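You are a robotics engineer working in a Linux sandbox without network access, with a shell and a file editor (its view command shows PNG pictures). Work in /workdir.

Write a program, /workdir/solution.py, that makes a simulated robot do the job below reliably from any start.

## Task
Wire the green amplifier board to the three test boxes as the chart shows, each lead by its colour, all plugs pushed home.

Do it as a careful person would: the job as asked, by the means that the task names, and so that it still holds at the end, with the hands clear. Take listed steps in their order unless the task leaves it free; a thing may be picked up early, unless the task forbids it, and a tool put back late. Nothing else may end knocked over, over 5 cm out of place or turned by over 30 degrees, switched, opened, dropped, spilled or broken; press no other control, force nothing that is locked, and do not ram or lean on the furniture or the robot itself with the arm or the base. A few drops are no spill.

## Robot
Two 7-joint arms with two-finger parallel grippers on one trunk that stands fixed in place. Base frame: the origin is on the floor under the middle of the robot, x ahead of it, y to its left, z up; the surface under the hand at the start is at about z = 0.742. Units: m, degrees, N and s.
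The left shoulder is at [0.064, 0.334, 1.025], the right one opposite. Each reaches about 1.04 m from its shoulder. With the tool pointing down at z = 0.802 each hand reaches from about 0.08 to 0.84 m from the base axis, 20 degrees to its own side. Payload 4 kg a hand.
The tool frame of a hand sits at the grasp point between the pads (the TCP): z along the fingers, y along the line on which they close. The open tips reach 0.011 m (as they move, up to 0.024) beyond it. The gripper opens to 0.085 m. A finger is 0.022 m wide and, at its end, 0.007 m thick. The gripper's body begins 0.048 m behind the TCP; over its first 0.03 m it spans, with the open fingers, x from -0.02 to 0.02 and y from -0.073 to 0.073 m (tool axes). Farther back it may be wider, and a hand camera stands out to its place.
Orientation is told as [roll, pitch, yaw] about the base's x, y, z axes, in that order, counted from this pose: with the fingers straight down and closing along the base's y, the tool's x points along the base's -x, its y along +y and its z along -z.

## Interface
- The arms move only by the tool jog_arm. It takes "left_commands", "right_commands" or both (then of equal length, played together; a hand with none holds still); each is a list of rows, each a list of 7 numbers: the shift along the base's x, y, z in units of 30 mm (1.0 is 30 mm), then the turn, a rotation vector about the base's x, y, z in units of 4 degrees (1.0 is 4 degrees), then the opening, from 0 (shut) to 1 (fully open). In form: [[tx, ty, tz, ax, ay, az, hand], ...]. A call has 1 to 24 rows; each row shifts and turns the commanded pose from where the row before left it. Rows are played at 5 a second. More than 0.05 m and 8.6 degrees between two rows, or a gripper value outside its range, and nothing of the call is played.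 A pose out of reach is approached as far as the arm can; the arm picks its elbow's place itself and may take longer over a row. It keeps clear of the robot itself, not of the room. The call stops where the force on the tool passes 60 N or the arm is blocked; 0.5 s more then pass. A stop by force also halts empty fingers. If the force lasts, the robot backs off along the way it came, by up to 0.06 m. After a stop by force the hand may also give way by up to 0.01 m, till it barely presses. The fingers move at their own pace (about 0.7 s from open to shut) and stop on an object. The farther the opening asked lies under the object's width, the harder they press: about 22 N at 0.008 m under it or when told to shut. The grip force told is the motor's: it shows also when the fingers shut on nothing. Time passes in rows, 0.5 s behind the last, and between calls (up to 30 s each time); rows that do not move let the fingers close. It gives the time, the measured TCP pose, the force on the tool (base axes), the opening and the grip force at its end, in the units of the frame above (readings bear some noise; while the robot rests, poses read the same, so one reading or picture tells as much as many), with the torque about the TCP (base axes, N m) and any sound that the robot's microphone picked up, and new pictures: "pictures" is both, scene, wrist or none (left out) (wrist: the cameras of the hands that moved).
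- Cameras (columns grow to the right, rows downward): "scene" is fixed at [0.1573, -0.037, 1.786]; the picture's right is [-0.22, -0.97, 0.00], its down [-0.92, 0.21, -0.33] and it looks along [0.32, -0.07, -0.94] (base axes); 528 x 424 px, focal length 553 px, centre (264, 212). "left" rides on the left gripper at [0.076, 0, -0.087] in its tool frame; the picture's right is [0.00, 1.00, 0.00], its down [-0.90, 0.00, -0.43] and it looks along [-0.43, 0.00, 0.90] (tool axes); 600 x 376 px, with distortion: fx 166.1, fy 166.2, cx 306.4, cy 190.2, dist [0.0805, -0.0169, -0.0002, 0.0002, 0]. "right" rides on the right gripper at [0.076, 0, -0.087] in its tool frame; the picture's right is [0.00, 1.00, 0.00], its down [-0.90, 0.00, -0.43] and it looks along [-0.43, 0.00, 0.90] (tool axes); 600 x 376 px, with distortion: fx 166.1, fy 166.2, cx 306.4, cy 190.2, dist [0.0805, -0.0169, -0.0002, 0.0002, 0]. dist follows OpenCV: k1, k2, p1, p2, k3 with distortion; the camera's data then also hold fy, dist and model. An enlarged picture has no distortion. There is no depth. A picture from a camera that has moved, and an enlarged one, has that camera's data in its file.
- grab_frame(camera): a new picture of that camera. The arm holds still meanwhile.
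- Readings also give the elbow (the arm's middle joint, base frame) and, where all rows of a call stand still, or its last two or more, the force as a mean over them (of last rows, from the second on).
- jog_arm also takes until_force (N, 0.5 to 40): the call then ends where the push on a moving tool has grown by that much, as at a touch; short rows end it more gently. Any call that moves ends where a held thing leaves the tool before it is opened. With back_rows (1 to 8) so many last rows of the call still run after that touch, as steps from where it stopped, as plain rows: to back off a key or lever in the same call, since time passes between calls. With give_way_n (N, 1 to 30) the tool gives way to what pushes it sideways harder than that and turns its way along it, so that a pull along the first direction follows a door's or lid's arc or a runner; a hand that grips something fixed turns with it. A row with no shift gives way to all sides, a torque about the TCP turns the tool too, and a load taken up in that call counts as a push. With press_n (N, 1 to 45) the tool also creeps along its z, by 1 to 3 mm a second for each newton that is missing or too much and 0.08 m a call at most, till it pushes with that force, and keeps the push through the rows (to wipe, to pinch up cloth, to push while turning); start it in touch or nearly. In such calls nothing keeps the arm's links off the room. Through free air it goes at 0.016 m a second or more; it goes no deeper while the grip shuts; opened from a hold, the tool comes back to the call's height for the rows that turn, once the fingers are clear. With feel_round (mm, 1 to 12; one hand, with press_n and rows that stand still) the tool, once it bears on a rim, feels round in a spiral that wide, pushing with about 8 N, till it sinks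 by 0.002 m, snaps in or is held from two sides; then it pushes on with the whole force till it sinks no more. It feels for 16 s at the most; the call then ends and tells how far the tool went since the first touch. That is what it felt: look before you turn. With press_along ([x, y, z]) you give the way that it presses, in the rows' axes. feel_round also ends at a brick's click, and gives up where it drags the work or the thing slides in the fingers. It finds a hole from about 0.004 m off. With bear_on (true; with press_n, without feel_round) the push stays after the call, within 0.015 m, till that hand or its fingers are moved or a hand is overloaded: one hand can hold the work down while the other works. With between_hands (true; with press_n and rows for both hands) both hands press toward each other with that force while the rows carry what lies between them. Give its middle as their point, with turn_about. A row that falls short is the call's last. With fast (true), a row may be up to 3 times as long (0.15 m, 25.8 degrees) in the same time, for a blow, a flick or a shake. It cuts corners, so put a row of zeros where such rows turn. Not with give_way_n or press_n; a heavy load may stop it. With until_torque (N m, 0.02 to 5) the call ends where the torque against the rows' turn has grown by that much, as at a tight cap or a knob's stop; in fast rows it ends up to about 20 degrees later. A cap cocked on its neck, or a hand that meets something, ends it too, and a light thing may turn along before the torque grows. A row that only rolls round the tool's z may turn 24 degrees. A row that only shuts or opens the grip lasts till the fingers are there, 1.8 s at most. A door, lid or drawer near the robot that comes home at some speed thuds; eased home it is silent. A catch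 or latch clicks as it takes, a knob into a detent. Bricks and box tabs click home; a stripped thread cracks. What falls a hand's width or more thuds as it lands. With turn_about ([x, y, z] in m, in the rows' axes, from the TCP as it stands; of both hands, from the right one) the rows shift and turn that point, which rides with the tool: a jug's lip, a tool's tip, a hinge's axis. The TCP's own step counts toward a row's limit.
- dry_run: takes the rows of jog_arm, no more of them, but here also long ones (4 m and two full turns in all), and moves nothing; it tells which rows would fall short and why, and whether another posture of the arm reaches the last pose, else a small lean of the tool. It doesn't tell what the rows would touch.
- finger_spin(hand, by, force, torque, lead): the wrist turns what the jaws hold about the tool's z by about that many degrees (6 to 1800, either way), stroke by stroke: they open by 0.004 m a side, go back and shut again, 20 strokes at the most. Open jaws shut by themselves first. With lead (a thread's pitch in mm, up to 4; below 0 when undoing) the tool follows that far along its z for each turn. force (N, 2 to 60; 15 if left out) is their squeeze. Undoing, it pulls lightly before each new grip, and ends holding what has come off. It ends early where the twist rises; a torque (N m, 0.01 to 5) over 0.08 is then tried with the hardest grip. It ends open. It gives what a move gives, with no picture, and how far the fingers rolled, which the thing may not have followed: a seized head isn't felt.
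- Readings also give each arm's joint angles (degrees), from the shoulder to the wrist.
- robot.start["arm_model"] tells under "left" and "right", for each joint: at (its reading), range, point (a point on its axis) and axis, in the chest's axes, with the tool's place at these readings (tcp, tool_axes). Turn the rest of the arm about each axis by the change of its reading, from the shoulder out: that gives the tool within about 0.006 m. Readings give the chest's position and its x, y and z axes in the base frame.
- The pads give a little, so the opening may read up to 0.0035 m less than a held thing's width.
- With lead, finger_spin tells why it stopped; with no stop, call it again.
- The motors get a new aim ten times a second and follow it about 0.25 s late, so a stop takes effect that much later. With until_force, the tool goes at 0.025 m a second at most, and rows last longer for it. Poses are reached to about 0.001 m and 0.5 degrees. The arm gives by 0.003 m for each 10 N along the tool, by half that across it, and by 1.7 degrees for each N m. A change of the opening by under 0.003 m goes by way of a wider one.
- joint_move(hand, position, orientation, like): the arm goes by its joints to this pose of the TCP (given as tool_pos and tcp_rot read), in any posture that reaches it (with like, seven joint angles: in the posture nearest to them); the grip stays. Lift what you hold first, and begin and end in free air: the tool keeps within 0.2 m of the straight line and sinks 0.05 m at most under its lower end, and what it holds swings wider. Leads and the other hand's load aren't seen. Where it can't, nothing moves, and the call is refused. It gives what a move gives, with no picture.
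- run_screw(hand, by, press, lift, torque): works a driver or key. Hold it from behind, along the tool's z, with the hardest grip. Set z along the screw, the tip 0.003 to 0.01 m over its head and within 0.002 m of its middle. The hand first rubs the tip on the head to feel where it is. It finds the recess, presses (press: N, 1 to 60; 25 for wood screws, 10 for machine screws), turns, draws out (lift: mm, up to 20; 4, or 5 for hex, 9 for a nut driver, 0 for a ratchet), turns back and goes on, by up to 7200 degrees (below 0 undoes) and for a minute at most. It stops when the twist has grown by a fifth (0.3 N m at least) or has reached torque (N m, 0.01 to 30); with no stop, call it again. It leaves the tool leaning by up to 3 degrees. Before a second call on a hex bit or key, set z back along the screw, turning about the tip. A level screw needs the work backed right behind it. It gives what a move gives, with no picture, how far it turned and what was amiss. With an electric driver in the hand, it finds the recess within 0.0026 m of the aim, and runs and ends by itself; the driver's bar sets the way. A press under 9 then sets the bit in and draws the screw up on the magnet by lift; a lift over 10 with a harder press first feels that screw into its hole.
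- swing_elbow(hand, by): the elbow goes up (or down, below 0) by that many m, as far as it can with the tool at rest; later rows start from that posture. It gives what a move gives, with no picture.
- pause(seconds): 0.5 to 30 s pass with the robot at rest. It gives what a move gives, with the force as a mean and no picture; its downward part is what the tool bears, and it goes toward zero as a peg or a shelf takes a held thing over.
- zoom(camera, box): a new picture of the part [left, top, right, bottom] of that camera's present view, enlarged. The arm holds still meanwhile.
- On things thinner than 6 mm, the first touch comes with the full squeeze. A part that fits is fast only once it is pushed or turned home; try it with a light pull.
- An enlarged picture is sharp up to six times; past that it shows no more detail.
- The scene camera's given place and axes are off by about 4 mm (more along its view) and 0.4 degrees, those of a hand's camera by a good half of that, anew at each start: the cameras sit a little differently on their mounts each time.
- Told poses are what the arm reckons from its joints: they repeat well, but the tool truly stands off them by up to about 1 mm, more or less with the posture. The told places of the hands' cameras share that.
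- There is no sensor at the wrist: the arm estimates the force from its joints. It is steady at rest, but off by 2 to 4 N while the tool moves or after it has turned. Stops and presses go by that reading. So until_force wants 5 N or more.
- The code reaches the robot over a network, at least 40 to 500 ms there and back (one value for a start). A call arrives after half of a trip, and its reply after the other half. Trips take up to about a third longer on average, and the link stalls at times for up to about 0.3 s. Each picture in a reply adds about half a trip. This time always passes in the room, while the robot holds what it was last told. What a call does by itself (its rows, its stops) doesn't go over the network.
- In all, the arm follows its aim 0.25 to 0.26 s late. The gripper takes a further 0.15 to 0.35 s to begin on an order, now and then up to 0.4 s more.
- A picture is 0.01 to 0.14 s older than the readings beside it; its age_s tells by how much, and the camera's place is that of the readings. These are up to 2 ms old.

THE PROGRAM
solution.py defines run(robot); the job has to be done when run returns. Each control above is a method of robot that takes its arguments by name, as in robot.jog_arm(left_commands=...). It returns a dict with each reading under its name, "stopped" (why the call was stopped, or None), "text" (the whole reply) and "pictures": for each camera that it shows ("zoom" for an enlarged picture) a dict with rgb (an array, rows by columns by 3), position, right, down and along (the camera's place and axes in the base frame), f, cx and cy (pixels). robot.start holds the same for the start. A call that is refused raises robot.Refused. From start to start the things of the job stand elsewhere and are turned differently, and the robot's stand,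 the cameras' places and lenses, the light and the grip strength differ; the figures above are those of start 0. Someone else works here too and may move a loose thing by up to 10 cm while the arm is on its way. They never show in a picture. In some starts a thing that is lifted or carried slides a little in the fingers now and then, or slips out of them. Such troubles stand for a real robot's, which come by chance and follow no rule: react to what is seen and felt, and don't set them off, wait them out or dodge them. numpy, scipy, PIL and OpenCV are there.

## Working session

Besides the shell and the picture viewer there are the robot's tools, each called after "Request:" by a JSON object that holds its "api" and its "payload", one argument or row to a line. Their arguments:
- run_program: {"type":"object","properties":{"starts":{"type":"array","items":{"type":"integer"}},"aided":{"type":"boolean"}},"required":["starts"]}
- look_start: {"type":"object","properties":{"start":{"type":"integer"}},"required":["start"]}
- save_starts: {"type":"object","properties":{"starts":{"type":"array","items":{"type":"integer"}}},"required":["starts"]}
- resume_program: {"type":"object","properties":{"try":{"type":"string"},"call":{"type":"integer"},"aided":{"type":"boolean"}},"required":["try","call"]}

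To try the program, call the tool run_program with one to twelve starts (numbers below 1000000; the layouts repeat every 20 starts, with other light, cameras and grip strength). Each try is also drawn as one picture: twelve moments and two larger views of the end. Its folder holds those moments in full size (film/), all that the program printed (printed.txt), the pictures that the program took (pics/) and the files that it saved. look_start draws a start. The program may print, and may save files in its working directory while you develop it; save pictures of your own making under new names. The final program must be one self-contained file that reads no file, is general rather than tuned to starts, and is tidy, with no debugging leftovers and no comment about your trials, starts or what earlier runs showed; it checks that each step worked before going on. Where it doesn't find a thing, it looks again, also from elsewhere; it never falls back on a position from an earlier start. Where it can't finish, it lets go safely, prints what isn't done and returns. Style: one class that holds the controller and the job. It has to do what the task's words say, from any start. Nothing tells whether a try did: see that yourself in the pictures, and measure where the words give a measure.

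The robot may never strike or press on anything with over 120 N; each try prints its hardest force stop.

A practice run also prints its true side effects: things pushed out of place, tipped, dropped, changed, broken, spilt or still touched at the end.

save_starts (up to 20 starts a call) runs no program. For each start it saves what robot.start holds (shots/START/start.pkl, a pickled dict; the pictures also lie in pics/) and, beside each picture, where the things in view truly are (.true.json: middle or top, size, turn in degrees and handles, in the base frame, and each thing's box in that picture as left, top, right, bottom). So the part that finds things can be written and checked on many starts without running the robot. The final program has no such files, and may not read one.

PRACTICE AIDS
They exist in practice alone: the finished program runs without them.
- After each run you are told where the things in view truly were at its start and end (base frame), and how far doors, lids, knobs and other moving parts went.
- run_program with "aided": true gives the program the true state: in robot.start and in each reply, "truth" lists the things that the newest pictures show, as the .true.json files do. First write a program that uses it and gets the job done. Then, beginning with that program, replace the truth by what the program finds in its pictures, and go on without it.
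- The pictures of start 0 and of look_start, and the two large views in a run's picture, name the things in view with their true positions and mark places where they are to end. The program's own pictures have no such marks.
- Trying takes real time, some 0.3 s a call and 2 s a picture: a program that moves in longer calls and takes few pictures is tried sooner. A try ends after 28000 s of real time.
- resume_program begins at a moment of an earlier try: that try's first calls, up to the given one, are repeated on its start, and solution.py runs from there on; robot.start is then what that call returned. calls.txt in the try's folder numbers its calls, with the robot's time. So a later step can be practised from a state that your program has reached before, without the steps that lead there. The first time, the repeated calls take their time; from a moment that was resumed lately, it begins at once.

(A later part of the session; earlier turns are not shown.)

```bash
cd /workdir; cat src/50_plugs.py src/60_pick.py
```

```text
    # ------------------------------------------------------------------ finding plugs

    @staticmethod
    def unit(vectors):
        return vectors / np.linalg.norm(vectors, axis=-1, keepdims=True)

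    @staticmethod
    def likeness(picture, colour):
        """For each pixel, from 0 to 1, how well it suits a lead of this colour."""
        image = np.log(cv2.GaussianBlur(picture["rgb"].astype(np.float32), (0, 0), 1.0) + 6)
        red, green, blue = image.transpose(2, 0, 1)
        brightest, darkest = image.max(axis=2), image.min(axis=2)
        light = brightest - np.percentile(brightest, 85)
        tint = brightest - darkest
        margin = {"red": (red - np.maximum(green, blue) - 0.45) / 0.25,
                  "yellow": (np.minimum(red, green) - blue - 0.45) / 0.3,
                  "green": (green - np.maximum(red, blue) - 0.18) / 0.17,
                  "blue": (blue - np.maximum(red, green) - 0.22) / 0.18,
                  "black": np.minimum((-light - 0.55) / 0.3, (0.55 - tint) / 0.2),
                  "white": np.minimum((light + 0.9) / 0.3, (0.3 - tint) / 0.1)}[colour]
        return np.clip(margin, 0, 1)

    @staticmethod
    def gradients(image, blur):
        """Products xx, xy and yy of the colour gradient, scaled so that they don't depend on the blur."""
        smooth = cv2.GaussianBlur(np.sqrt(image.astype(np.float32)), (0, 0), blur)
        gx, gy = (cv2.Sobel(smooth, cv2.CV_32F, *order, scale=blur / 8) for order in ((1, 0), (0, 1)))
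        return np.dstack([(gx * gx).sum(axis=2), (gx * gy).sum(axis=2), (gy * gy).sum(axis=2)])

    @staticmethod
    def outline(gripped=False):
        """Short strokes on a plug's outline, as (along the axis, to the side, toward the eye) from its middle."""
        tip, front, back = -BODY / 2 - PIN, -BODY / 2, BODY / 2
        around = np.radians(np.linspace(-65, 65, 17))
        arc = np.c_[0 * around, np.sin(around), np.cos(around)]
        lines = [(tip, 0, 0) + 0.0009 * arc[2::4], (front, 0, 0) + BODY_RADIUS * arc,
                 (back - 0.0004, 0, 0) + BODY_RADIUS * arc[::4]]
        flanks = (((tip + 0.0003, 0.001), (tip + 0.0025, PIN_RADIUS), 2),
                  ((tip + 0.003, PIN_RADIUS), (front - 0.005, PIN_RADIUS), 5),
                  ((front + 0.001, BODY_RADIUS), (front + 0.007 if gripped else back - 0.001, BODY_RADIUS), 9),
                  ((back + 0.003, 0.00355), (back + TAIL, 0.0025), 6),
                  ((back + TAIL + 0.001, CABLE_RADIUS), (back + TAIL + 0.007, CABLE_RADIUS), 3))
        lines += [np.linspace((*start, 0), (*end, 0), count) * (1, side, 1)
                  for start, end, count in flanks for side in (-1, 1)]
        return np.concatenate([np.stack([line[:-1], line[1:]], axis=1) for line in lines])

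    def plug_scores(self, picture, gradients, likeness, strokes, middles, ways, faint):
        """How well plugs at these poses fit a picture; edges count fully when they are well above `faint`."""
        side = self.unit(np.cross(ways, picture["position"] - middles))
        frames = np.stack([ways, side, np.cross(side, ways)], axis=1)
        ends = middles[:, None, None] + strokes @ frames[:, None]
        dx, dy = self.unit(np.diff(self.project(picture, ends), axis=2)[:, :, 0] + 1e-9).transpose(2, 0, 1)
        products, inside = self.sample(picture, ends.mean(axis=2), gradients)
        xx, xy, yy = products.transpose(2, 0, 1)
        across = np.sqrt(np.maximum(xx * dy * dy - 2 * xy * dx * dy + yy * dx * dx, 0))
        along = np.sqrt(np.maximum(xx * dx * dx + 2 * xy * dx * dy + yy * dy * dy, 0))
        shape = (inside * (across - along) / (across + along + faint)).mean(axis=1)
        within = [(s, y, 0.005) for s in (-0.012, -0.004, 0.004, 0.011) for y in (-0.003, 0, 0.003)]
        within += [(s, 0, 0.002) for s in (0.019, 0.023, 0.028)]
        beside = [(s, y * sign, 0) for s, y in ((-0.022, 0.005), (-0.028, 0.005), (0.022, 0.006), (0.029, 0.005))
                  for sign in (-1, 1)]
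        skin, backdrop = (self.sample(picture, middles[:, None] + np.array(spots) @ frames, likeness)[0].mean(axis=1)
                          for spots in (within, beside))
        return shape * skin * (1 - 0.25 * backdrop)

    def fit_plug(self, pictures, colour, guess, shift, turn, gripped=False):
        """The pose near the guess that best fits all pictures. The rows of `shift` and `turn` span its leeway."""
        strokes = self.outline(gripped)
        likeness = [self.likeness(picture, colour) for picture in pictures]
        scales = [picture["f"] / np.linalg.norm(guess.middle - picture["position"]) for picture in pictures]
        leeway = np.block([[np.array(shift), np.zeros((len(shift), 3))], [np.zeros((len(turn), 3)), np.array(turn)]])
        mean, spread = np.zeros(len(leeway)), np.eye(len(leeway))

        def rate(steps, faint):
            poses = np.r_[guess.middle, guess.way] + steps @ leeway
            middles, ways = poses[:, :3], self.unit(poses[:, 3:])
            scores = np.mean([self.plug_scores(*view, strokes, middles, ways, faint)
                              for view in zip(pictures, gradients, likeness)], axis=0)
            return scores, middles, ways

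        for blur, faint, rounds in ((0.0009, 0.6, 7), (0.0002, 1.5, 12)):
            gradients = [self.gradients(picture["rgb"], max(1.0, blur * scale)) for picture, scale in zip(pictures, scales)]
            for _ in range(rounds):
                steps = self.random.multivariate_normal(mean, spread, 300)
                best = steps[np.argsort(0.001 * (steps ** 2).sum(axis=1) - rate(steps, faint)[0])[:30]]
                spread = 0.25 * spread + 0.75 * (best - mean).T @ (best - mean) / len(best)
                mean = best.mean(axis=0)
            spread = 2 * spread
        return Plug(*(values[0] for values in rate(mean[None], 0.25)))

    def scan_plugs(self, picture, colour, points, turns, count):
        """Rough poses of plugs that lie in a plane, given as a 1 mm grid, turned from its first axis by `turns`."""
        flat, inside = self.sample(picture, points)
        likeness = self.sample(picture, points, self.likeness(picture, colour))[0] * inside
        if likeness.sum() < 100:
            return []
        xx, xy, yy = self.gradients(flat, 1.0).transpose(2, 0, 1)
        edges = [cv2.GaussianBlur(part * inside / (xx + yy + 0.1), (0, 0), 0.6) for part in (yy - xx, 2 * xy)]
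        strokes = self.outline()[..., :2] * 1000
        body = np.array([[s, y] for s in range(-12, 13) for y in range(-4, 5)])
        scores = []
        for turn in turns:
            rotation = np.array([[np.cos(turn), np.sin(turn)], [-np.sin(turn), np.cos(turn)]])
            steps = np.diff(strokes @ rotation, axis=1)[:, 0]
            angles = 2 * np.arctan2(steps[:, 1], steps[:, 0])
            kernels = np.zeros((3, 71, 71), np.float32)
            for kernel, places, weights in zip(kernels, (strokes.mean(axis=1),) * 2 + (body,),
                                               (-np.cos(angles), -np.sin(angles), 1.0)):
                np.add.at(kernel, tuple(np.round(places @ rotation + 35).astype(int).T), weights / len(places))
            first, second, skin = (cv2.filter2D(image, -1, kernel) for image, kernel in zip(edges + [likeness], kernels))
            scores.append((first + second) * skin)
        score, best_turn = np.max(scores, axis=0), np.array(turns)[np.argmax(scores, axis=0)]
        peaks = np.argwhere((score == cv2.dilate(score, np.ones((11, 11)))) & (score > 0.12))
        axes = self.unit(np.array([points[1, 0] - points[0, 0], points[0, 1] - points[0, 0]]))
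        plugs = [Plug(score[i, j], points[i, j], [np.cos(best_turn[i, j]), np.sin(best_turn[i, j])] @ axes) for i, j in peaks]
        return sorted(plugs, key=lambda plug: -plug.score)[:count]

    def lying_plugs(self, picture, colour, centre, reach):
        """The plugs of a colour that lie level within `reach` (x, y) of the centre, at its height; best first."""
        points = self.grid(centre, reach[0] + 0.03, reach[1] + 0.03, 0.001)
        plugs = []
        for guess in self.scan_plugs(picture, colour, points, np.radians(np.arange(0, 360, 7.5)), 4):
            plug = max((self.fit_plug([picture], colour, guess._replace(way=sign * guess.way), np.eye(3)[:2] * 0.002,
                                      [np.cross(UP, guess.way) * 0.08]) for sign in (1, -1)), key=lambda p: p.score)
            if plug.score > 0.38 and all(np.linalg.norm(plug.middle - known.middle) > 0.009 for known in plugs):
                plugs.append(plug)
        return sorted(plugs, key=lambda plug: -plug.score)

    def upright_guesses(self, picture, colour, centre, reach):
        """Rough poses of plugs that hang, pin down, within `reach` of the centre; best first."""
        away = self.unit((centre - picture["position"]) * (1, 1, 0))
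        side = np.cross(UP, away)
        flat = self.grid((0, 0, 0), reach + 0.03, reach + 0.01, 0.001)
        ray = centre - picture["position"]
        steps = round(reach / np.linalg.norm(ray) / 0.15)
        guesses = []
        for scale in 1.13 ** np.arange(-steps, steps + 1):
            points = picture["position"] + scale * ray + flat[..., :1] * UP + flat[..., 1:2] * side
            guesses += self.scan_plugs(picture, colour, points, np.radians(np.arange(-42, 43, 6)), 3)
        return sorted(guesses, key=lambda plug: -plug.score)[:4]

    # ------------------------------------------------------------------ picking a lead up

    def look_over(self, hand, turn):
        """Take pictures of the hand's side of the table; each turn takes them from another place."""
        beyond, left = [(-0.06, 0.2), (-0.1, 0.26), (0.02, 0.14), (0.08, 0.22)][turn]
        position = self.from_station(beyond, SIDE[hand] * left, TABLE_Z + 0.27)
        self.park(OTHER[hand])
        if self.travel(hand, position, self.easy(hand, position, 10)):
            for left in (0.3, 0.0) if hand == "left" else (-0.26,):
                for beyond in (-0.11, 0.11):
                    centre = self.from_station(beyond, left, TABLE_Z + BODY_RADIUS)
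                    self.overview.append((self.look(hand, centre, (0.13, 0.17, 0)), centre))

    def level(self, point):
        """How high over the table a thing lies at this place."""
        beyond, left = self.to_station(point)
        if abs(left) < 0.125 and -0.085 < beyond < 0.025:
            return BOARD_HEIGHT
        return BOX_HEIGHT if abs(left) < 0.135 and 0.045 < beyond < 0.155 else 0.0

    def spot_lead(self, colour):
        """Roughly where a plug of this colour lies, or None. Looks anew if the overview shows none."""
        for turn in range(4):
            if not self.overview:
                for hand in HANDS:
                    self.look_over(hand, turn)
            for height in (0.0, BOARD_HEIGHT, BOX_HEIGHT):
                plugs = [plug for picture, centre in self.overview if height == 0 or abs(self.to_station(centre)[1]) < 0.1
                         for plug in self.lying_plugs(picture, colour, centre + height * UP, (0.11, 0.15))
                         if self.level(plug.middle) == height and self.to_station(plug.middle)[0] < 0.22]
                if plugs:
                    return max(plugs, key=lambda plug: plug.score - 0.1 * self.times_tried(plug.middle, 0.06))
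            self.overview = []
        return None

    def times_tried(self, point, within):
        return sum(np.linalg.norm(point - tried) < within for tried in self.tried_grips)

    def crowding(self, picture, plug, along):
        """What speaks against gripping a lying plug at `along` from its middle."""
        side = np.cross(UP, plug.way)
        flat = self.grid((along, 0, 0), 0.012, 0.025, 0.001)
        points = plug.middle + flat[..., :1] * plug.way + flat[..., 1:2] * side
        shares = [self.sample(picture, points, self.likeness(picture, colour))[0] for colour in COLOURS]
        taken = np.max([share - np.percentile(share, 30) for share in shares], axis=0)
        under_fingers = max(taken[:, 7:18].mean(), taken[:, -18:-7].mean())
        spot = plug.middle + along * plug.way
        beyond, left = self.to_station(spot)
        room = min(np.hypot(max(0, abs(left) - 0.135), max(0, -0.085 - beyond)), left + 0.39, 0.46 - left)
        return (under_fingers + 3 * max(0, 0.07 - room) + 4 * abs(along) - 0.3 * plug.score
                + 0.2 * self.times_tried(spot, 0.004) + 0.1 * self.times_tried(spot, 0.015))

    def pick_attitude(self, hand, position, way):
        """Fingers down across a plug, rolled and tipped so that the arm can take it and lift it."""
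        heading = np.degrees(np.arctan2(way[1], way[0]))

        def effort(axes):
            for q in self.postures(hand, position, axes)[:1]:
                ends = [self.follow(hand, q, (position + rise * UP, axes)) for rise in (-0.055, 0.25)]
                if all(end is not None for end in ends):
                    return (sum(self.discomfort(hand, end) for end in ends) + 10 * (1 + axes[2, 2])
                            + 0.15 * np.abs(q - self.joints(hand)).max())
            return np.inf

        return min((self.attitude(heading + roll, lean) for roll in (0, 180) for lean in (0, -10, 10)), key=effort)

    def pick(self, colour):
        """Find the lead, take it across one of its plugs and lift it clear. Returns whether a hand has it."""
        rough = self.spot_lead(colour)
        if rough is None:
            return False
        hand = "left" if self.to_station(rough.middle)[1] > 0 else "right"
        self.park(OTHER[hand])
        self.opening[hand] = 0.019 / 0.085
        position = rough.middle + 0.16 * UP
        position[1] = max(position[1], self.wall_y + 0.13)
        if not self.travel(hand, position, self.easy(hand, position, 0)):
            self.tried_grips.append(rough.middle)
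            return False
        picture = self.look(hand, rough.middle, (0.075, 0.075, 0))
        grips = [(plug, along) for plug in self.lying_plugs(picture, colour, rough.middle, (0.06, 0.06))
                 for along in (0, -0.005, 0.005, -0.01, 0.01, -0.015, 0.015)]
        if not grips:
            self.tried_grips.append(rough.middle)
            self.overview = []
            return False
        plug, along = min(grips, key=lambda grip: self.crowding(picture, *grip))
        self.tried_grips.append(plug.middle + along * plug.way)
        if not self.take_lying(hand, colour, plug, along):
            return False
        self.tried_grips = []
        if not (self.shift(hand, 0.06 * UP, step=0.012) and self.rise(hand, 0.34, step=0.025)):
            return False
        return self.lift_high(hand)

    def take_lying(self, hand, colour, plug, along):
        """Come down over a lying plug, look at it once more, and grip it at `along` from its middle."""
        above = plug.middle + along * plug.way + 0.075 * UP
        axes = self.pick_attitude(hand, above, plug.way)
        if not (self.travel(hand, above + 0.07 * UP, axes) and self.jog({hand: (above, axes)})):
            return False
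        again = self.lying_plugs(self.look(hand, plug.middle, (0.04, 0.04, 0)), colour, plug.middle, (0.015, 0.015))
        again = [seen for seen in again if np.linalg.norm(seen.middle - plug.middle) < 0.008 and seen.way @ plug.way > 0.98]
        if not again:
            return False
        plug = again[0]
        goal = plug.middle + along * plug.way - 0.0205 * axes[:, 2] + 0.008 * abs(axes[2, 0]) * UP
        self.jog({hand: (goal + 0.02 * UP, axes)}, 0.01, until_force=10)
        self.jog({hand: (goal, axes)}, 0.005, until_force=8)
        if self.pose(hand)[0][2] > goal[2] + 0.002:
            return False
        if not 0.009 < self.grip(hand, 0) < 0.0135:
            self.grip(hand, 0.019)
            return False
        self.holds[hand], self.in_hand[hand] = "across", (axes.T @ (plug.middle - goal), axes.T @ plug.way)
        return True
```

```bash
cd /workdir; cat src/70_take.py src/80_plug.py src/90_job.py; cat dev.py
```

```text
    # ------------------------------------------------------------------ getting both plugs upright in the hands

    def meeting_place(self):
        """Where a plug is to hang when a hand takes it: over the free table beside the board."""
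        return np.array([0.52, self.station[0][1] + 0.19, TABLE_Z + 0.18])

    @staticmethod
    def tcp_for(plug, axes):
        """Where the tool stands to hold a plug with the front of its body clear of the fingertips."""
        return plug.middle + 0.009 * plug.way - 0.012 * axes[:, 2]

    @staticmethod
    def aligning(start, end):
        """The least turn from one direction into another."""
        axis = np.cross(start, end)
        sine = np.linalg.norm(axis) + 1e-9
        return Rotation.from_rotvec(axis / sine * np.arctan2(sine, start @ end)).as_matrix()

    def carrying(self, hand, position, roll=0, lean=60):
        """The attitude at a place in which the cable leaves the held plug away from the hand."""
        if self.holds[hand] != "across":
            return self.easy(hand, position, 15, roll)
        axes = self.easy(hand, position, lean, roll + 15 * (hand == "right"))
        return axes if self.in_hand[hand][1][0] > 0 else axes * (-1, -1, 1)

    def hanging_pose(self, hand, roll=0):
        """The pose in which the holding hand lets the lead's other plug hang at the meeting place."""
        place = self.meeting_place()
        axes = self.carrying(hand, place, roll)
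        middle, way = self.in_hand[hand]
        ahead = self.unit(axes @ way * (1, 1, 0))
        hang = 0.025 * ahead - 0.305 * UP if self.holds[hand] == "across" else 0.04 * ahead - 0.232 * UP
        return place - hang - axes @ middle, axes

    def lift_high(self, hand):
        """Raise a lead that was just picked up till it hangs clear of all that stands on the table."""
        x, y, _ = self.pose(hand)[0]
        position = np.array([np.clip(x, 0.46, 0.58), max(y, self.wall_y + 0.17), TABLE_Z + 0.49])
        return self.travel(hand, position, self.carrying(hand, position, -30 * (hand == "right"), 30), step=0.025)

    def taking(self, hand, plug, roll=0, lean=LEAN):
        """The pose just short of an upright plug, and the one in which the fingers hold it."""
        axes = self.easy(hand, plug.middle, lean, roll + 30 * (hand == "right"))
        axes = self.aligning(UP, self.unit(plug.way - 0.5 * (plug.way @ axes[:, 1]) * axes[:, 1])) @ axes
        goal = self.tcp_for(plug, axes)
        return (goal - 0.05 * np.cross(axes[:, 1], plug.way), axes), (goal, axes)

    def find_hanging(self, hand, colour):
        """Measure the hanging plug from two sides; None if it isn't seen."""
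        plug, reach, pictures = Plug(0.0, self.meeting_place(), UP), 0.08, []
        for back, aside, up in ((0.1, 0.08, 0.07), (0.06, -0.01, 0.05), (0.08, 0.06, 0.02), (0.13, 0, 0.09), (0.06, 0.07, 0.05)):
            goal, axes = self.taking(hand, plug._replace(way=UP))[1]
            position = goal - back * np.cross(axes[:, 1], UP) + aside * SIDE[hand] * axes[:, 1] + up * UP
            if not self.travel(hand, position, axes):
                continue
            pictures.append(self.look(hand, plug.middle, np.array([0.6, 0.6, 1.0]) * reach + 0.01))
            fits = []
            for guess in self.upright_guesses(pictures[-1], colour, plug.middle, reach) + ([plug] if plug.score else []):
                ray = self.unit(guess.middle - pictures[-1]["position"])
                leeway = [0.008 * ray, 0.002 * self.unit(np.cross(ray, UP)), 0.002 * UP]
                fits.append(self.fit_plug(pictures[-2 if plug.score else -1:], colour, guess, leeway, np.eye(3)[:2] * 0.14))
            best = max(fits, key=lambda fit: fit.score, default=plug._replace(score=0.0))
            self.note("hanging", best)
            if best.score > 0.42 and plug.score:
                return best
            plug, reach = (best, 0.04) if best.score > 0.3 else (plug._replace(score=0.0), 0.08)
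        return None

    def keep_grip(self, hand, plug):
        """Remember how the plug sits in the hand; the fingers have pressed it into the plane between them."""
        position, axes = self.pose(hand)
        self.in_hand[hand] = (axes.T @ (plug.middle - position) * (1, 0, 1), self.unit(axes.T @ plug.way * (1, 0, 1)))

    def check_grip(self, hand, colour, picture):
        """Measure the held plug in a picture of that hand. Returns whether it sits fit for plugging in."""
        position, axes = self.pose(hand)
        middle, way = position + axes @ self.in_hand[hand][0], axes @ self.in_hand[hand][1]
        across = np.cross(axes[:, 1], way)
        plug = max((self.fit_plug([picture], colour, Plug(0, middle + slid * way, way),
                                  [0.003 * way, 0.003 * across, 0.001 * axes[:, 1]], [0.06 * across, 0.01 * axes[:, 1]], True)
                    for slid in (0, -0.006, 0.006)), key=lambda fit: fit.score)
        middle, way = axes.T @ (plug.middle - position), axes.T @ plug.way
        lean = np.degrees(np.arctan2(-way[0], -way[2]))
        sticks_out = (np.array([0.011, 0, 0.024]) - middle) @ way + BODY / 2
        self.note("grip", hand, plug.score, middle, way, lean, sticks_out, "was", *self.in_hand[hand])
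        self.in_hand[hand] = (middle, way)
        fit = plug.score > 0.25 and abs(lean - LEAN) < 15 and 0.002 < sticks_out < 0.02
        self.holds[hand] = "upright" if fit else "askew"
        return fit

    def take_hanging(self, hand, colour, attempt):
        """Let the other hand's lead hang, and take its free plug. Returns whether that worked."""
        holder = OTHER[hand]
        self.opening[hand] = 0.6
        if not self.travel(holder, *self.hanging_pose(holder, (0, 25, -15)[attempt % 3]), step=0.025):
            return False
        self.call("pause", seconds=1.5)
        plug = self.find_hanging(hand, colour)
        if plug is None or not self.holds[holder]:
            return False

        def effort(choice):
            q = self.joints(hand)
            for pose in self.taking(hand, plug, *choice):
                q = self.follow(hand, q, pose)
                if q is None:
                    return np.inf
            roll, off = abs(choice[0]), abs(choice[1] - LEAN)
            return self.discomfort(hand, q) + 0.003 * roll + 0.02 * off + (off > 12)

        choice = min(((roll, LEAN + more) for roll in range(-60, 61, 20) for more in (0, -5, 5, -10, 10, 18, 25)), key=effort)
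        before, goal = self.taking(hand, plug, *choice)
        self.note("take", choice, effort(choice))
        if effort(choice) == np.inf or not self.jog({hand: before}, 0.025):
            return False
        if self.jog({hand: goal}, 0.012) and 0.0095 < self.grip(hand, 0) < 0.0135:
            self.keep_grip(hand, plug)
            self.check_grip(hand, colour, self.look(hand, plug.middle, (0.008, 0.008, 0.033)))
            return self.side_by_side(hand)
        self.grip(hand, 0.05)
        self.jog({hand: before})
        return False

    def side_by_side(self, lower):
        """Bring the hands beside each other over the meeting place, the lead slack between them."""
        offsets = {"left": np.array([-0.02, 0.08, 0.0]), "right": np.array([0.04, -0.08, 0.0])}
        upper = OTHER[lower]
        low, high = self.meeting_place() + offsets[lower] + 0.04 * UP, self.meeting_place() + offsets[upper] + 0.1 * UP
        return self.carry({lower: (low, self.easy(lower, low, LEAN)), upper: (high, self.carrying(upper, high))}, 0.022)

    def let_hang(self, hand):
        """Let go of this hand's plug so that it hangs from the other hand."""
        position, axes = self.hanging_pose(OTHER[hand])
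        aside = position + (-0.02, 0.16, -0.07) if hand == "left" else position + (0.07, -0.14, -0.07)
        if not self.carry({OTHER[hand]: (position, axes), hand: (aside, self.carrying(hand, aside))}, 0.022):
            return False
        self.grip(hand, 0.05)
        return self.shift(hand, (0, 0.07 * SIDE[hand], 0.02))

    def lay_down(self, hand):
        """Lower the hand's lead onto the table at the meeting place and let go of it."""
        place = self.meeting_place() + (0, 0.05, 0)
        self.park(OTHER[hand])
        self.rise(hand, 0.4, step=0.025)
        for ahead, height in ((0.06, 0.4), (0.04, 0.2), (-0.04, 0.06)):
            position = np.r_[place[0] + ahead, place[1], TABLE_Z + height]
            if not self.travel(hand, position, self.easy(hand, position, 0), step=0.025):
                break
        self.grip(hand, 0.05)
        self.overview = []

    # ------------------------------------------------------------------ plugging in

    def tip(self, hand):
        """Where the tip of the held plug's pin is."""
        middle, way = self.in_hand[hand]
        position, axes = self.pose(hand)
        return position + axes @ (middle - (BODY / 2 + PIN) * way)

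    def bring_tip(self, hand, socket, offset, step):
        """Stand the held plug upright with its tip near a socket; the other hand follows if it holds the lead."""
        middle, way = self.in_hand[hand]
        axes = self.easy(hand, socket, LEAN)
        axes = self.aligning(axes @ way, UP) @ axes
        goals = {hand: (socket + offset - axes @ (middle - (BODY / 2 + PIN) * way), axes)}
        if self.holds[OTHER[hand]]:
            position = socket + (0.05, 0.15 * SIDE[OTHER[hand]], 0.15)
            goals[OTHER[hand]] = (position, self.carrying(OTHER[hand], position))
        return self.carry(goals, step)

    @staticmethod
    def meet(sights):
        """The point nearest to the rays (eye, point)."""
        across = [np.eye(3) - np.outer(point - eye, point - eye) / np.sum((point - eye) ** 2) for eye, point in sights]
        return np.linalg.solve(sum(across), sum(a @ eye for a, (eye, _) in zip(across, sights)))

    def sight_socket(self, picture, socket, reach):
        """The ray (eye, point) on which a picture shows the socket, in a list that is empty if it is hidden."""
        ring, score = self.find_ring(picture, socket, reach)
        self.note("ring", (ring - socket) * 1000, score)
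        seen = score > 0.55 or score > 0.25 and np.linalg.norm(ring - socket) < 0.002
        return [(picture["position"], ring)] if seen else []

    def aim(self, hand, colour, name):
        """Bring the held plug over a socket, measuring both anew. Returns the socket's place, or None."""
        socket = self.sockets[name]
        side = self.easy(hand, socket, LEAN)[:, 1]
        for ahead, aside in ((0.04, 0), (0.01, 0.03), (0.02, -0.03)):
            if not self.bring_tip(hand, socket, ahead * np.cross(side, UP) + aside * side + 0.085 * UP, 0.025):
                return None
            high = self.sight_socket(self.look(hand, socket, (0.028, 0.028, 0)), socket, 0.017)
            if high:
                socket = high[0][1]
                break
        if not (self.bring_tip(hand, socket, 0.06 * UP, 0.02) and self.bring_tip(hand, socket, 0.01 * UP, 0.012)):
            return None
        picture = self.look(hand, socket + 0.03 * UP, (0.01, 0.01, 0.036))
        low = self.sight_socket(picture, socket, 0.006)
        if low:
            socket = self.meet(high + low) if high else low[0][1]
        self.sockets[name] = np.r_[socket[:2], self.sockets[name][2]]
        return socket if self.check_grip(hand, colour, picture) and self.bring_tip(hand, socket, 0.005 * UP, 0.01) else None

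    def brush_cables_off(self, hand, socket, reach):
        """Circle the socket with the pin just over the panel, so that no cable stays under the plug's rim."""
        angles = np.linspace(0, 2 * np.pi, 13)
        circle = np.c_[reach * np.cos(angles), 0.011 * np.sin(angles), 0 * angles]
        places = socket + 0.0015 * UP + np.vstack([np.zeros((2, 3)), circle[:1] / 2, circle, circle[:1] / 2, np.zeros((1, 3))])
        self.steps(hand, np.diff(np.vstack([self.tip(hand), places]), axis=0))

    def enter(self, hand, colour, socket):
        """Lower the pin into the socket's mouth; where it lands beside it, look again and correct."""
        for _ in range(4):
            self.shift(hand, (socket - self.tip(hand)) * (1, 1, 0) - 0.011 * UP, step=0.002, until_force=9)
            self.note("depth", (socket - self.tip(hand))[2])
            if not self.holds[hand] or (socket - self.tip(hand))[2] > 0.004:
                return bool(self.holds[hand])
            picture = self.look(hand, socket + 0.025 * UP, (0.01, 0.01, 0.032))
            if not self.check_grip(hand, colour, picture):
                return False
            eye, tip = picture["position"], self.tip(hand)
            landed = eye + (tip - eye) * (socket[2] - eye[2]) / (tip[2] - eye[2])
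            self.note("missed by", landed - socket, tip - socket)
            middle, way = self.in_hand[hand]
            self.in_hand[hand] = (middle + self.pose(hand)[1].T @ (landed - tip), way)
            self.shift(hand, 0.004 * UP)
            self.shift(hand, socket + 0.002 * UP - self.tip(hand), step=0.003)
        return False

    def stands_proud(self, hand, colour, socket):
        """How far the plug in a socket is from home, as the hand's camera sees it; None if it shows no plug."""
        picture = self.look(hand, socket + 0.022 * UP, (0.012, 0.012, 0.03))
        side = self.unit(np.cross(UP, socket - picture["position"]))
        plug = max((self.fit_plug([picture], colour, Plug(0, socket + (BODY / 2 + proud) * UP, UP),
                                  [0.002 * UP, 0.0007 * side], [0.02 * side], bool(self.holds[hand]))
                    for proud in (0, 0.004, 0.008)), key=lambda fit: fit.score)
        self.note("stands", plug.score, plug.middle - socket - BODY / 2 * UP)
        return plug.middle[2] - BODY / 2 - socket[2] if plug.score > 0.3 else None

    def press_home(self, hand, colour, socket):
        """Push the entered plug till it snaps in. Returns whether it is home."""
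        for force in (21, 27):
            if not self.snapped:
                self.steps(hand, np.zeros((10, 3)), press_n=force, press_along=[0, 0, -1])
                self.note("pressed", force, (socket - self.tip(hand))[2], self.snapped)
        for _ in range(3):
            if self.force(hand)[2] > 6:
                self.steps(hand, [0.0004 * self.force(hand)[2] * UP])
        proud = self.stands_proud(hand, colour, socket)
        return self.snapped or proud is not None and proud < 0.0008

    def plug_in(self, hand, colour, name, attempt):
        """Push the held plug home in a socket and let go. Returns whether it is home; if not, it is drawn out."""
        self.snapped = False
        socket = self.aim(hand, colour, name)
        if socket is not None:
            self.brush_cables_off(hand, socket, (0.011, 0.02, -0.025, 0.03)[attempt % 4])
            if self.holds[hand] and self.enter(hand, colour, socket) and self.press_home(hand, colour, socket):
                self.grip(hand, 0.024)
                self.shift(hand, -0.05 * self.pose(hand)[1][:, 2], step=0.015)
                self.park(hand)
                return True
        self.rise(hand, 0.125, step=0.005)
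        return False

    def unplug(self, hand, colour, name):
        """Take a plug out of its socket again. Returns whether the hand has it."""
        self.park(OTHER[hand])
        self.opening[hand] = 0.024 / 0.085
        plug = Plug(1.0, self.sockets[name] + BODY / 2 * UP, UP)
        axes = self.easy(hand, plug.middle, LEAN)
        goal = self.tcp_for(plug, axes)
        if not (self.travel(hand, goal - 0.14 * axes[:, 2], axes) and self.jog({hand: (goal - 0.04 * axes[:, 2], axes)}, 0.02)
                and self.jog({hand: (goal, axes)}, 0.005, until_force=8)):
            return False
        if not 0.0095 < self.grip(hand, 0) < 0.0135:
            self.grip(hand, 0.024)
            self.shift(hand, -0.05 * axes[:, 2], step=0.015)
            return False
        self.keep_grip(hand, plug)
        self.holds[hand] = "upright"
        self.shift(hand, 0.035 * UP, step=0.003)
        self.overview = []
        return True

    def note(self, *words):
        pass

    # ------------------------------------------------------------------ the job

    def next_step(self, colour, board, box, plugged, failures):
        """Do what the lead needs next; `plugged` holds its sockets so far. Returns the step and whether it worked."""
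        holders = [hand for hand in HANDS if self.holds[hand]]
        poor = [hand for grip in ("across", "askew") for hand in HANDS if self.holds[hand] == grip]
        if plugged and self.holds["right"] == "upright":
            worked = self.plug_in("right", colour, box, failures["box"])
            plugged += [box] * worked
            return "box", worked
        if plugged:
            self.grip("right", 0.03)
            worked = self.unplug("left", colour, board)
            if worked:
                plugged.clear()
            return "unplug", worked
        if not holders:
            return "pick", self.pick(colour)
        if len(holders) == 1:
            if failures["take"] % 3 == 2:
                self.lay_down(holders[0])
                return "take", False
            return "take", self.take_hanging(OTHER[holders[0]], colour, failures["take"])
        if poor:
            return "let go", self.let_hang(poor[0])
        worked = self.plug_in("left", colour, board, failures["board"])
        plugged += [board] * worked
        return "board", worked

    def wire(self, colour, board, box):
        """Bring one lead into its two sockets, the board's first. Returns whether both plugs are home."""
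        plugged, failures = [], Counter()
        self.tried_grips = []
        for _ in range(40):
            step, worked = self.next_step(colour, board, box, plugged, failures)
            self.note("STEP", colour, step, worked, self.holds)
            if len(plugged) == 2:
                return True
            if not worked:
                failures[step] += 1
                for hand in HANDS:
                    if not self.holds[hand]:
                        self.park(hand)
                if failures[step] >= 7:
                    break
        self.let_go(plugged)
        return False

    def let_go(self, plugged):
        """Put down what the hands hold."""
        if all(self.holds.values()):
            self.side_by_side("right")
            self.grip("right", 0.05)
        for hand in HANDS:
            if self.holds[hand] and not plugged:
                self.lay_down(hand)
            self.grip(hand, 0.05)
            self.park(hand)

    def work(self):
        position, axes = self.pose("right")
        self.travel("right", (position[0], max(position[1], -0.3), 1.12), axes)
        self.park("right")
        if not (self.locate_station() and self.survey()):
            undone = ["all leads: the sockets were not found"]
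        elif not (leads := self.read_chart()):
            undone = ["all leads: the chart could not be read"]
        else:
            undone = [f"the {colour} lead" for colour, board, box in leads
                      if not self.wire(colour, ("board", board), ("box", box))]
        for hand in HANDS:
            self.park(hand)
        print("Not done: " + ", ".join(undone) if undone else "All six leads are plugged in.")


def run(robot):
    Wiring(robot).work()
import sys,pickle,time,os; sys.path.insert(0,'/workdir')
from main import *
np.set_printoptions(precision=4,suppress=True,linewidth=170)
import builtins
_log=None
def log(*a):
    global _log
    if _log is None: _log=open('log.txt','a') if '/runs/' in os.getcwd() or not os.getcwd().startswith('/workdir') else sys.stdout
    builtins.print(*a,file=_log,flush=True)
class Dev(Wiring):
    verbose=True
    def __init__(s,robot): super().__init__(robot); s.n=0; s.tag=''; s.ncall=0
    def call(s,control,**a):
        try: r=super().call(control,**a)
        except s.robot.Refused as e:
            log('REFUSED',control,e); raise
        s.ncall+=1
        if control in('zoom','grab_frame'):
            for k,p in r['pictures'].items():
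                p=s.remounted(p,s.mount.get(a['camera'],np.zeros(6))); p['state']={k:v for k,v in s.state.items() if k not in('pictures','arm_model','text')}; p['cam']=a['camera']
                s.n+=1; name=f'p{s.n:03d}_{s.tag}'; p['call']=s.ncall
                pickle.dump(p,open(name+'.pkl','wb')); cv2.imwrite(name+'.png',p['rgb'][...,::-1])
                if s.verbose: log(f'  [{s.ncall}] pic',name,a['camera'])
        elif s.verbose or r['stopped']:
            hs=[h for h in HANDS if h+'_commands' in a or a.get('hand')==h]
            for h in hs: log(f'  [{s.ncall}] t{r["clock"]}',control,h[0],r[h+'_tool_pos'],r[h+'_tcp_rot'],'F',r[h+'_contact_force'],'gap',r[h+'_finger_gap'],'q',[round(x) for x in r[h+'_joint angles']],'STOP '+r['stopped'] if r['stopped'] else '')
        return r
    def truth(s,name): return [t for t in s.state.get('truth',[]) if t['name']==name]
    def scene(s,c=None,rad=0.15,tag='scene'):
        s.tag=tag
        if c is None: return s.call('grab_frame',camera='scene')
        sc=s.start['pictures']['scene']; u=s.project(sc,c); h=rad*sc['f']/np.linalg.norm(c-sc['position'])
        return s.call('zoom',camera='scene',box=[int(max(0,u[0]-h*1.25)),int(max(0,u[1]-h)),int(min(528,u[0]+h*1.25)),int(min(424,u[1]+h))])
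class Fake:
    class Refused(Exception): pass
    def __init__(s,n): s.start=pickle.load(open(f'/workdir/shots/{n}/start.pkl','rb'))
def L(f): return pickle.load(open(f,'rb'))
def up(p,k=1):
    return p
def draw(w,p,pl,im=None,c=(0,255,255),gripped=False):
    if im is None: im=np.ascontiguousarray(p['rgb'][...,::-1])
    side=w.unit(np.cross(pl.way,p['position']-pl.middle)); F=np.stack([pl.way,side,np.cross(side,pl.way)])
    for a,b in w.project(p,pl.middle+w.outline(gripped)@F): cv2.line(im,tuple((a*16).astype(int)),tuple((b*16).astype(int)),c,1,cv2.LINE_AA,4)
    return im
def fmt(x):
    if isinstance(x,Plug): return f'Plug({x.score:.2f},{np.round(x.middle,4)},{np.round(x.way,3)})'
    if isinstance(x,float): return f'{x:.4f}'
    if isinstance(x,(list,tuple)): return '['+' '.join(fmt(y) for y in x)+']'
    return str(x)
class Run(Dev):
    colour=''
    def note(s,*a): log('NOTE',f'[{s.ncall}]',*[fmt(x) for x in a])
    def call(s,control,**a):
        r=super().call(control,**a)
        if r.get('heard'): log('   HEARD',r['heard'])
        s.dump()
        return r
    def look(s,hand,c,reach):
        s.tag=s.colour[:3]+'_'+sys._getframe(1).f_code.co_name; p=super().look(hand,c,reach)
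        T=[t for t in s.truth(s.colour+' plug')]
        if T: log('      truth',[(t['centre'],t.get('tilt'),t.get('yaw')) for t in T])
        return p
    def wire(s,colour,*a):
        s.colour=colour; r=super().wire(colour,*a); print(colour,r,s.state['clock'],end='; '); return r
    def jog(s,goals,*a,**k):
        r=super().jog(goals,*a,**k)
        if not r and 'until_force' not in k and not s.state['stopped']: log('   SHORT',{h:goals[h][0]-s.pose(h)[0] for h in goals},[l for l in s.state['text'].split(chr(10)) if not l.startswith(('left_','right_','clock','chest'))])
        return r
    def dump(s):
        pickle.dump({k:v for k,v in s.__dict__.items() if k not in('robot','state','overview','start','chain')},open(f'state{s.ncall:04d}.pk','wb'))
        if s.ncall==1: pickle.dump(s.start,open('start.pk','wb'))
def traced(name):
    def f(s,*a,**k):
        if name in('pick','take_hanging','let_hang','plug_in','unplug','lay_down'): log('>>',name,fmt([x for x in a if not isinstance(x,dict)]),f'[{s.ncall}]')
        t0=time.process_time(); r=getattr(Dev,name)(s,*a,**k); log('<<',name,fmt(r),f'cpu {time.process_time()-t0:.1f}'); return r
    setattr(Run,name,f)
for n in('pick','take_hanging','let_hang','plug_in','unplug','lay_down','lying_plugs','find_hanging','spot_lead'): traced(n)

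def resume(robot,name,call,cls=None):
    import glob
    d='/workdir/runs/'+name; n=int(name.split('start')[1])
    f=Fake(n%20)
    if os.path.exists(d+'/start.pk'): f.start=L(d+'/start.pk')
    w=(cls or Run)(f); w.robot=robot
    st=L(max(x for x in glob.glob(d+'/state*.pk') if int(x[-7:-3])<=call))
    w.__dict__.update(st); w.ncall=call; w.state.update({k:v for k,v in robot.start.items()})
    return w
```

View /workdir/start0/pics/000_scene.png

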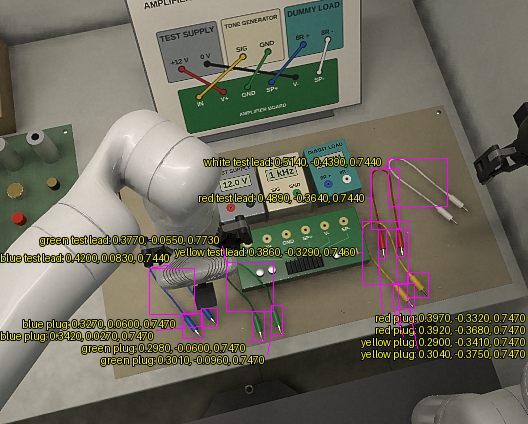

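```bash
cd /workdir; ls runs | tail -8; ls runs/017_start0 | head -30; grep -E 'STEP|STOP|SHORT|REFUSED|HEARD' runs/017_start0/log.txt | cut -c1-200; sed -n 1,5p runs/017_start0/calls.txt; cat t_kin.py
```

```text
013_start13
014_start13
015_start13
016_start13
017_start0
017_start14
017_start2
017_start9
calls.txt
film
film.png
log.txt
p001__locate_station.pkl
p001__locate_station.png
p002__survey.pkl
p002__survey.png
p003__survey.pkl
p003__survey.png
p004__survey.pkl
p004__survey.png
p005__survey.pkl
p005__survey.png
p006__survey.pkl
p006__survey.png
p007__survey.pkl
p007__survey.png
p008__survey.pkl
p008__survey.png
p009__survey.pkl
p009__survey.png
p010__survey.pkl
p010__survey.png
p011__survey.pkl
p011__survey.png
p012__read_chart.pkl
p012__read_chart.png
p013_red_look_over.pkl
p013_red_look_over.png
NOTE [49] STEP red pick True {'left': None, 'right': 'across'}
NOTE [61] STEP red take True {'left': 'upright', 'right': 'across'}
NOTE [65] STEP red let go True {'left': 'upright', 'right': None}
NOTE [83] STEP red take True {'left': 'upright', 'right': 'upright'}
   HEARD snap
NOTE [100] STEP red board True {'left': None, 'right': 'upright'}
   HEARD snap
NOTE [117] STEP red box True {'left': None, 'right': None}
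NOTE [128] STEP black pick True {'left': 'across', 'right': None}
NOTE [140] STEP black take True {'left': 'across', 'right': 'upright'}
NOTE [144] STEP black let go True {'left': None, 'right': 'upright'}
NOTE [156] STEP black take True {'left': 'upright', 'right': 'upright'}
   HEARD snap
NOTE [173] STEP black board True {'left': None, 'right': 'upright'}
   HEARD snap
NOTE [189] STEP black box True {'left': None, 'right': None}
NOTE [200] STEP yellow pick True {'left': None, 'right': 'across'}
NOTE [212] STEP yellow take True {'left': 'upright', 'right': 'across'}
NOTE [216] STEP yellow let go True {'left': 'upright', 'right': None}
NOTE [228] STEP yellow take True {'left': 'upright', 'right': 'upright'}
   HEARD snap
NOTE [244] STEP yellow board True {'left': None, 'right': 'upright'}
   HEARD snap
NOTE [261] STEP yellow box True {'left': None, 'right': None}
NOTE [272] STEP green pick True {'left': 'across', 'right': None}
NOTE [284] STEP green take True {'left': 'across', 'right': 'upright'}
NOTE [288] STEP green let go True {'left': None, 'right': 'upright'}
NOTE [300] STEP green take True {'left': 'upright', 'right': 'upright'}
   HEARD snap
NOTE [317] STEP green board True {'left': None, 'right': 'upright'}
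  [326] t718.0 jog_arm r [0.5127, -0.1966, 0.8482] [-0.5, -37.5, 50.5] F [1.1, 1.6, 1.8] gap 0.0121 q [-14, 32, -16, 127, -98, 20, -34] STOP stopped in row 5 (right hand): the force on the tool change
   HEARD snap
NOTE [338] STEP green box True {'left': None, 'right': None}
NOTE [349] STEP blue pick True {'left': 'across', 'right': None}
NOTE [361] STEP blue take True {'left': 'across', 'right': 'upright'}
NOTE [365] STEP blue let go True {'left': None, 'right': 'upright'}
NOTE [377] STEP blue take True {'left': 'upright', 'right': 'upright'}
   HEARD snap
NOTE [394] STEP blue board True {'left': None, 'right': 'upright'}
   HEARD snap
NOTE [409] STEP blue box True {'left': None, 'right': None}
REFUSED joint_move it found no way there; nothing moved
REFUSED joint_move it found no way there; nothing moved
REFUSED joint_move it found no way there; nothing moved
REFUSED joint_move it found no way there; nothing moved
REFUSED joint_move it found no way there; nothing moved
REFUSED joint_move it found no way there; nothing moved
REFUSED joint_move it found no way there; nothing moved
REFUSED joint_move it found no way there; nothing moved
REFUSED joint_move it found no way there; nothing moved
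REFUSED joint_move it found no way there; nothing moved
REFUSED joint_move it found no way there; nothing moved
REFUSED joint_move it found no way there; nothing moved
NOTE [419] STEP white pick False {'left': None, 'right': 'across'}
NOTE [431] STEP white take False {'left': None, 'right': 'across'}
NOTE [444] STEP white take False {'left': None, 'right': 'across'}
   HEARD thud, thud
NOTE [446] STEP white take False {'left': None, 'right': None}
NOTE [468] STEP white pick True {'left': 'across', 'right': None}
NOTE [487] STEP white take True {'left': 'across', 'right': 'upright'}
NOTE [491] STEP white let go True {'left': None, 'right': 'upright'}
NOTE [503] STEP white take True {'left': 'askew', 'right': 'upright'}
NOTE [507] STEP white let go True {'left': None, 'right': 'upright'}
NOTE [519] STEP white take False {'left': None, 'right': 'upright'}
NOTE [532] STEP white take True {'left': 'askew', 'right': 'upright'}
NOTE [536] STEP white let go True {'left': None, 'right': 'upright'}
  [552] t1244.5 jog_arm l [0.5007, 0.07, 0.9548] [2.0, -34.2, 0.6] F [-0.7, 0.3, 0.1] gap 0.0121 q [43, 20, -4, 111, 51, 36, 94] STOP stopped in row 4 (right hand): the force on the tool passed its li
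  [552] t1244.5 jog_arm r [0.5234, -0.0227, 1.0652] [15.8, -19.3, 74.2] F [3.2, 0.3, -7.6] gap 0.0 q [15, 35, -10, 60, -19, 86, -125] STOP stopped in row 4 (right hand): the force on the tool passed i
NOTE [552] STEP white take False {'left': 'upright', 'right': None}
NOTE [558] STEP white take False {'left': None, 'right': None}
NOTE [581] STEP white pick True {'left': 'across', 'right': None}
NOTE [593] STEP white take False {'left': 'across', 'right': None}
1 4.1 s joint_move
2 9.8 s joint_move
3 11.6 s jog_arm
4 11.8 s zoom
5 13.6 s jog_arm
from dev import *
import json,glob
from t_lie import truth
class Kin:
    """kinematic stand-in for the robot"""
    class Refused(Exception): pass
    def __init__(s,n):
        s.start=pickle.load(open(f'/workdir/shots/{n}/start.pkl','rb')); s.m=Wiring(s); s.q={h:s.m.joints(h) for h in HANDS}; s.t=0; s.gaps={h:0.085 for h in HANDS}; s.worst={}; s.w=None; s.jm=0
    def reply(s):
        r={'stopped':None,'clock':round(s.t,1),'text':''}
        for h in HANDS:
            p,R=s.m.forward(h,s.q[h])[:2]
            r.update({h+'_tool_pos':p.round(4).tolist(),h+'_tcp_rot':Rotation.from_matrix(R@FINGERS_DOWN).as_euler('xyz',degrees=True).round(1).tolist(),h+'_joint angles':np.degrees(s.q[h]).tolist(),h+'_finger_gap':s.gaps[h],h+'_contact_force':[0,0,0],h+'_elbow':s.m.forward(h,s.q[h])[2][3]})
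        return r
    def check(s):
        import inspect
        where='/'.join([f.function for f in inspect.stack(0) if f.function not in('check','jog_arm','joint_move','call','jog','shift','swing','travel','<module>','work','wire','sim','carry','grip','next_step','steps')][:2])
        for h in HANDS:
            c=s.w.clearance(h,s.q[h],s.q[OTHER[h]]); sl=s.w.slack(h,s.q[h])
            for k,v in(('clear',c),('slack '+h,sl),('j6 '+h,abs(s.q[h][5]))):
                if v<s.worst.get((where,k),(9,))[0]: s.worst[where,k]=(v,s.w.colour,np.degrees(s.q[h]).round().astype(int).tolist())
    def jog_arm(s,**a):
        rows={h:a[h+'_commands'] for h in HANDS if h+'_commands' in a}; P={h:list(s.m.forward(h,s.q[h])[:2]) for h in rows}
        for i in range(len(list(rows.values())[0])):
            for h in rows:
                r=np.array(rows[h][i],float); P[h][0]=P[h][0]+r[:3]*0.03; P[h][1]=Rotation.from_rotvec(r[3:6]*4,degrees=True).as_matrix()@P[h][1]
                q=s.m.inverse(h,s.q[h],*P[h])
                if q is None: s.worst['UNREACH',h]=(-1,s.w.colour,P[h][0])
                else: s.q[h]=q
                s.gaps[h]=max(0.012,r[6]*0.085)
            s.t+=0.2
            if i%2==0: s.check()
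        s.t+=0.9; return s.reply()
    def joint_move(s,hand,position,orientation,like):
        q0=s.q[hand]; q1=np.radians(like); s.t+=1.5+np.abs(q1-q0).max()*2.6; s.jm+=1
        for q in np.linspace(q0,q1,8): s.q[hand]=q; s.check()
        return s.reply()
    def swing_elbow(s,hand,by):
        q=s.q[hand]; P=s.m.forward(hand,q)[:2]
        for _ in range(150):
            n=np.linalg.svd(s.m.forward(hand,q)[3])[2][-1]; z=s.m.forward(hand,q)[2][3][2]
            c=[s.m.inverse(hand,q+sg*0.04*n,*P) for sg in(1,-1)]; c=[x for x in c if x is not None and s.m.slack(hand,x)>0.05]
            b=max(c,key=lambda x:s.m.forward(hand,x)[2][3][2])
            if s.m.forward(hand,b)[2][3][2]<=z+2e-5: break
            q=b
        s.q[hand]=q; s.jm+=100; s.t+=2; return s.reply()
    def pause(s,seconds): s.t+=seconds; return s.reply()
class W(Dev):
    verbose=False; colour=''
    def look(s,hand,c,reach): s.robot.t+=0.5; return dict(position=s.camera(hand)['position'],hand=hand)
    def locate_station(s):
        s.station=(np.r_[s.B,0.777],np.eye(3)); s.wall_y=s.B[1]-0.4; return s.travel('left',(0.52,-0.05,1.0),s.attitude(0,12))
    def rings_in_view(s,p): return {}
    def survey(s):
        super().survey()
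        for i in range(6):
            s.sockets['board',i]=s.from_station(0,(2.5-i)*PITCH,0.777); s.sockets['box',i]=s.from_station(0.07,(1-i//2)*0.092+(0.5-i%2)*PITCH,0.797)
        return True
    def wiring_in_view(s,p): return [('red',1,0),('yellow',0,2),('black',4,1),('green',2,3),('blue',3,4),('white',5,5)]
    def note(s,*a):
        if a[0]=='STEP' and not a[3]: print('   FAIL',*a)
        if a[0]=='take' and a[2]>1: print('   take',*a[1:],s.way.round(2),s.holds)
    def press_home(s,hand,c,socket): s.shift(hand,socket-0.017*UP-s.tip(hand)); return True
    def level(s,p): return 0.0
    def lying_plugs(s,p,colour,c,reach):
        s.colour=colour
        return [pl for pl in s.P[colour] if (np.abs(pl.middle-c)[:2]<np.array(reach)+0.02).all()]
    def likeness(s,*a): return None
    def sample(s,p,pts,im=None): return np.zeros(pts.shape[:2]),None
    def upright_guesses(s,*a): return [Plug(0.5,s.hang,s.way)]
    def find_hanging(s,hand,colour):
        s.hang=s.meeting_place()+s.random.uniform(-1,1,3)*0.025; a=s.random.uniform(0,6.3); s.way=s.unit(np.r_[0.5*np.cos(a),0.5*np.sin(a),1]+(0.3*s.unit(s.pose(OTHER[hand])[1][:,2]*[1,1,0]) if s.holds[OTHER[hand]]=='upright' else 0)); r=super().find_hanging(hand,colour)
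        if r is None: print('no hang',hand,colour)
        return r
    def fit_plug(s,p,colour,g,*a): return g._replace(score=0.6)
    def find_ring(s,p,c,r): return c,0.9
    def travel(s,*a,**k):
        r=super().travel(*a,**k)
        if not r: print('travel failed',s.colour,a[0],a[1],sys._getframe(1).f_code.co_name)
        return r
BOARD={0:(.45,-.17),1:(.6,-.12),2:(.45,-.07),3:(.6,-.17),5:(.55,-.07),7:(.55,-.17),8:(.45,-.17),9:(.55,-.07),12:(.55,-.17),13:(.55,-.07),14:(.65,-.07),17:(.6,-.07),18:(.65,-.07),19:(.55,-.07)}
def sim(n):
    k=Kin(n); w=W(k); k.w=w; w.random=np.random.default_rng(n+int(os.environ.get('SEED',0))); w.B=np.array(BOARD[n])
    if os.path.exists(f'runs/010_start{n}/station.pk'): w.B=L(f'runs/010_start{n}/station.pk')[0][:2]
    w.P={c:[] for c in COLOURS}
    for t in truth(n):
        y=(t['yaw']-90)%360; y=-40 if 60<y<300 else y; y=np.radians(y)
        w.P[t['name'].split()[0]].append(Plug(0.5,np.array(t['centre']),np.array([np.cos(y),np.sin(y),0])))
    y=np.radians(np.random.default_rng(n).uniform(-35,35))
    w.P['white']=[Plug(0.5,np.r_[w.B+[-0.03,-0.32],0.747],np.array([np.cos(y),np.sin(y),0]))]
    t0=time.time(); w.work()
    print('==',n,w.B,'t',round(k.t),'joint moves',k.jm,'last',w.colour,w.holds,f'cpu {time.time()-t0:.0f}')
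    for (where,kind),v in k.worst.items():
        if where and v[0]<(0.01 if kind=='clear' else 0.12 if 'slack' in kind else -1): print('   ',where,kind,round(v[0],3),*v[1:])
if __name__=='__main__':
    for n in sys.argv[1:]: sim(int(n))
```

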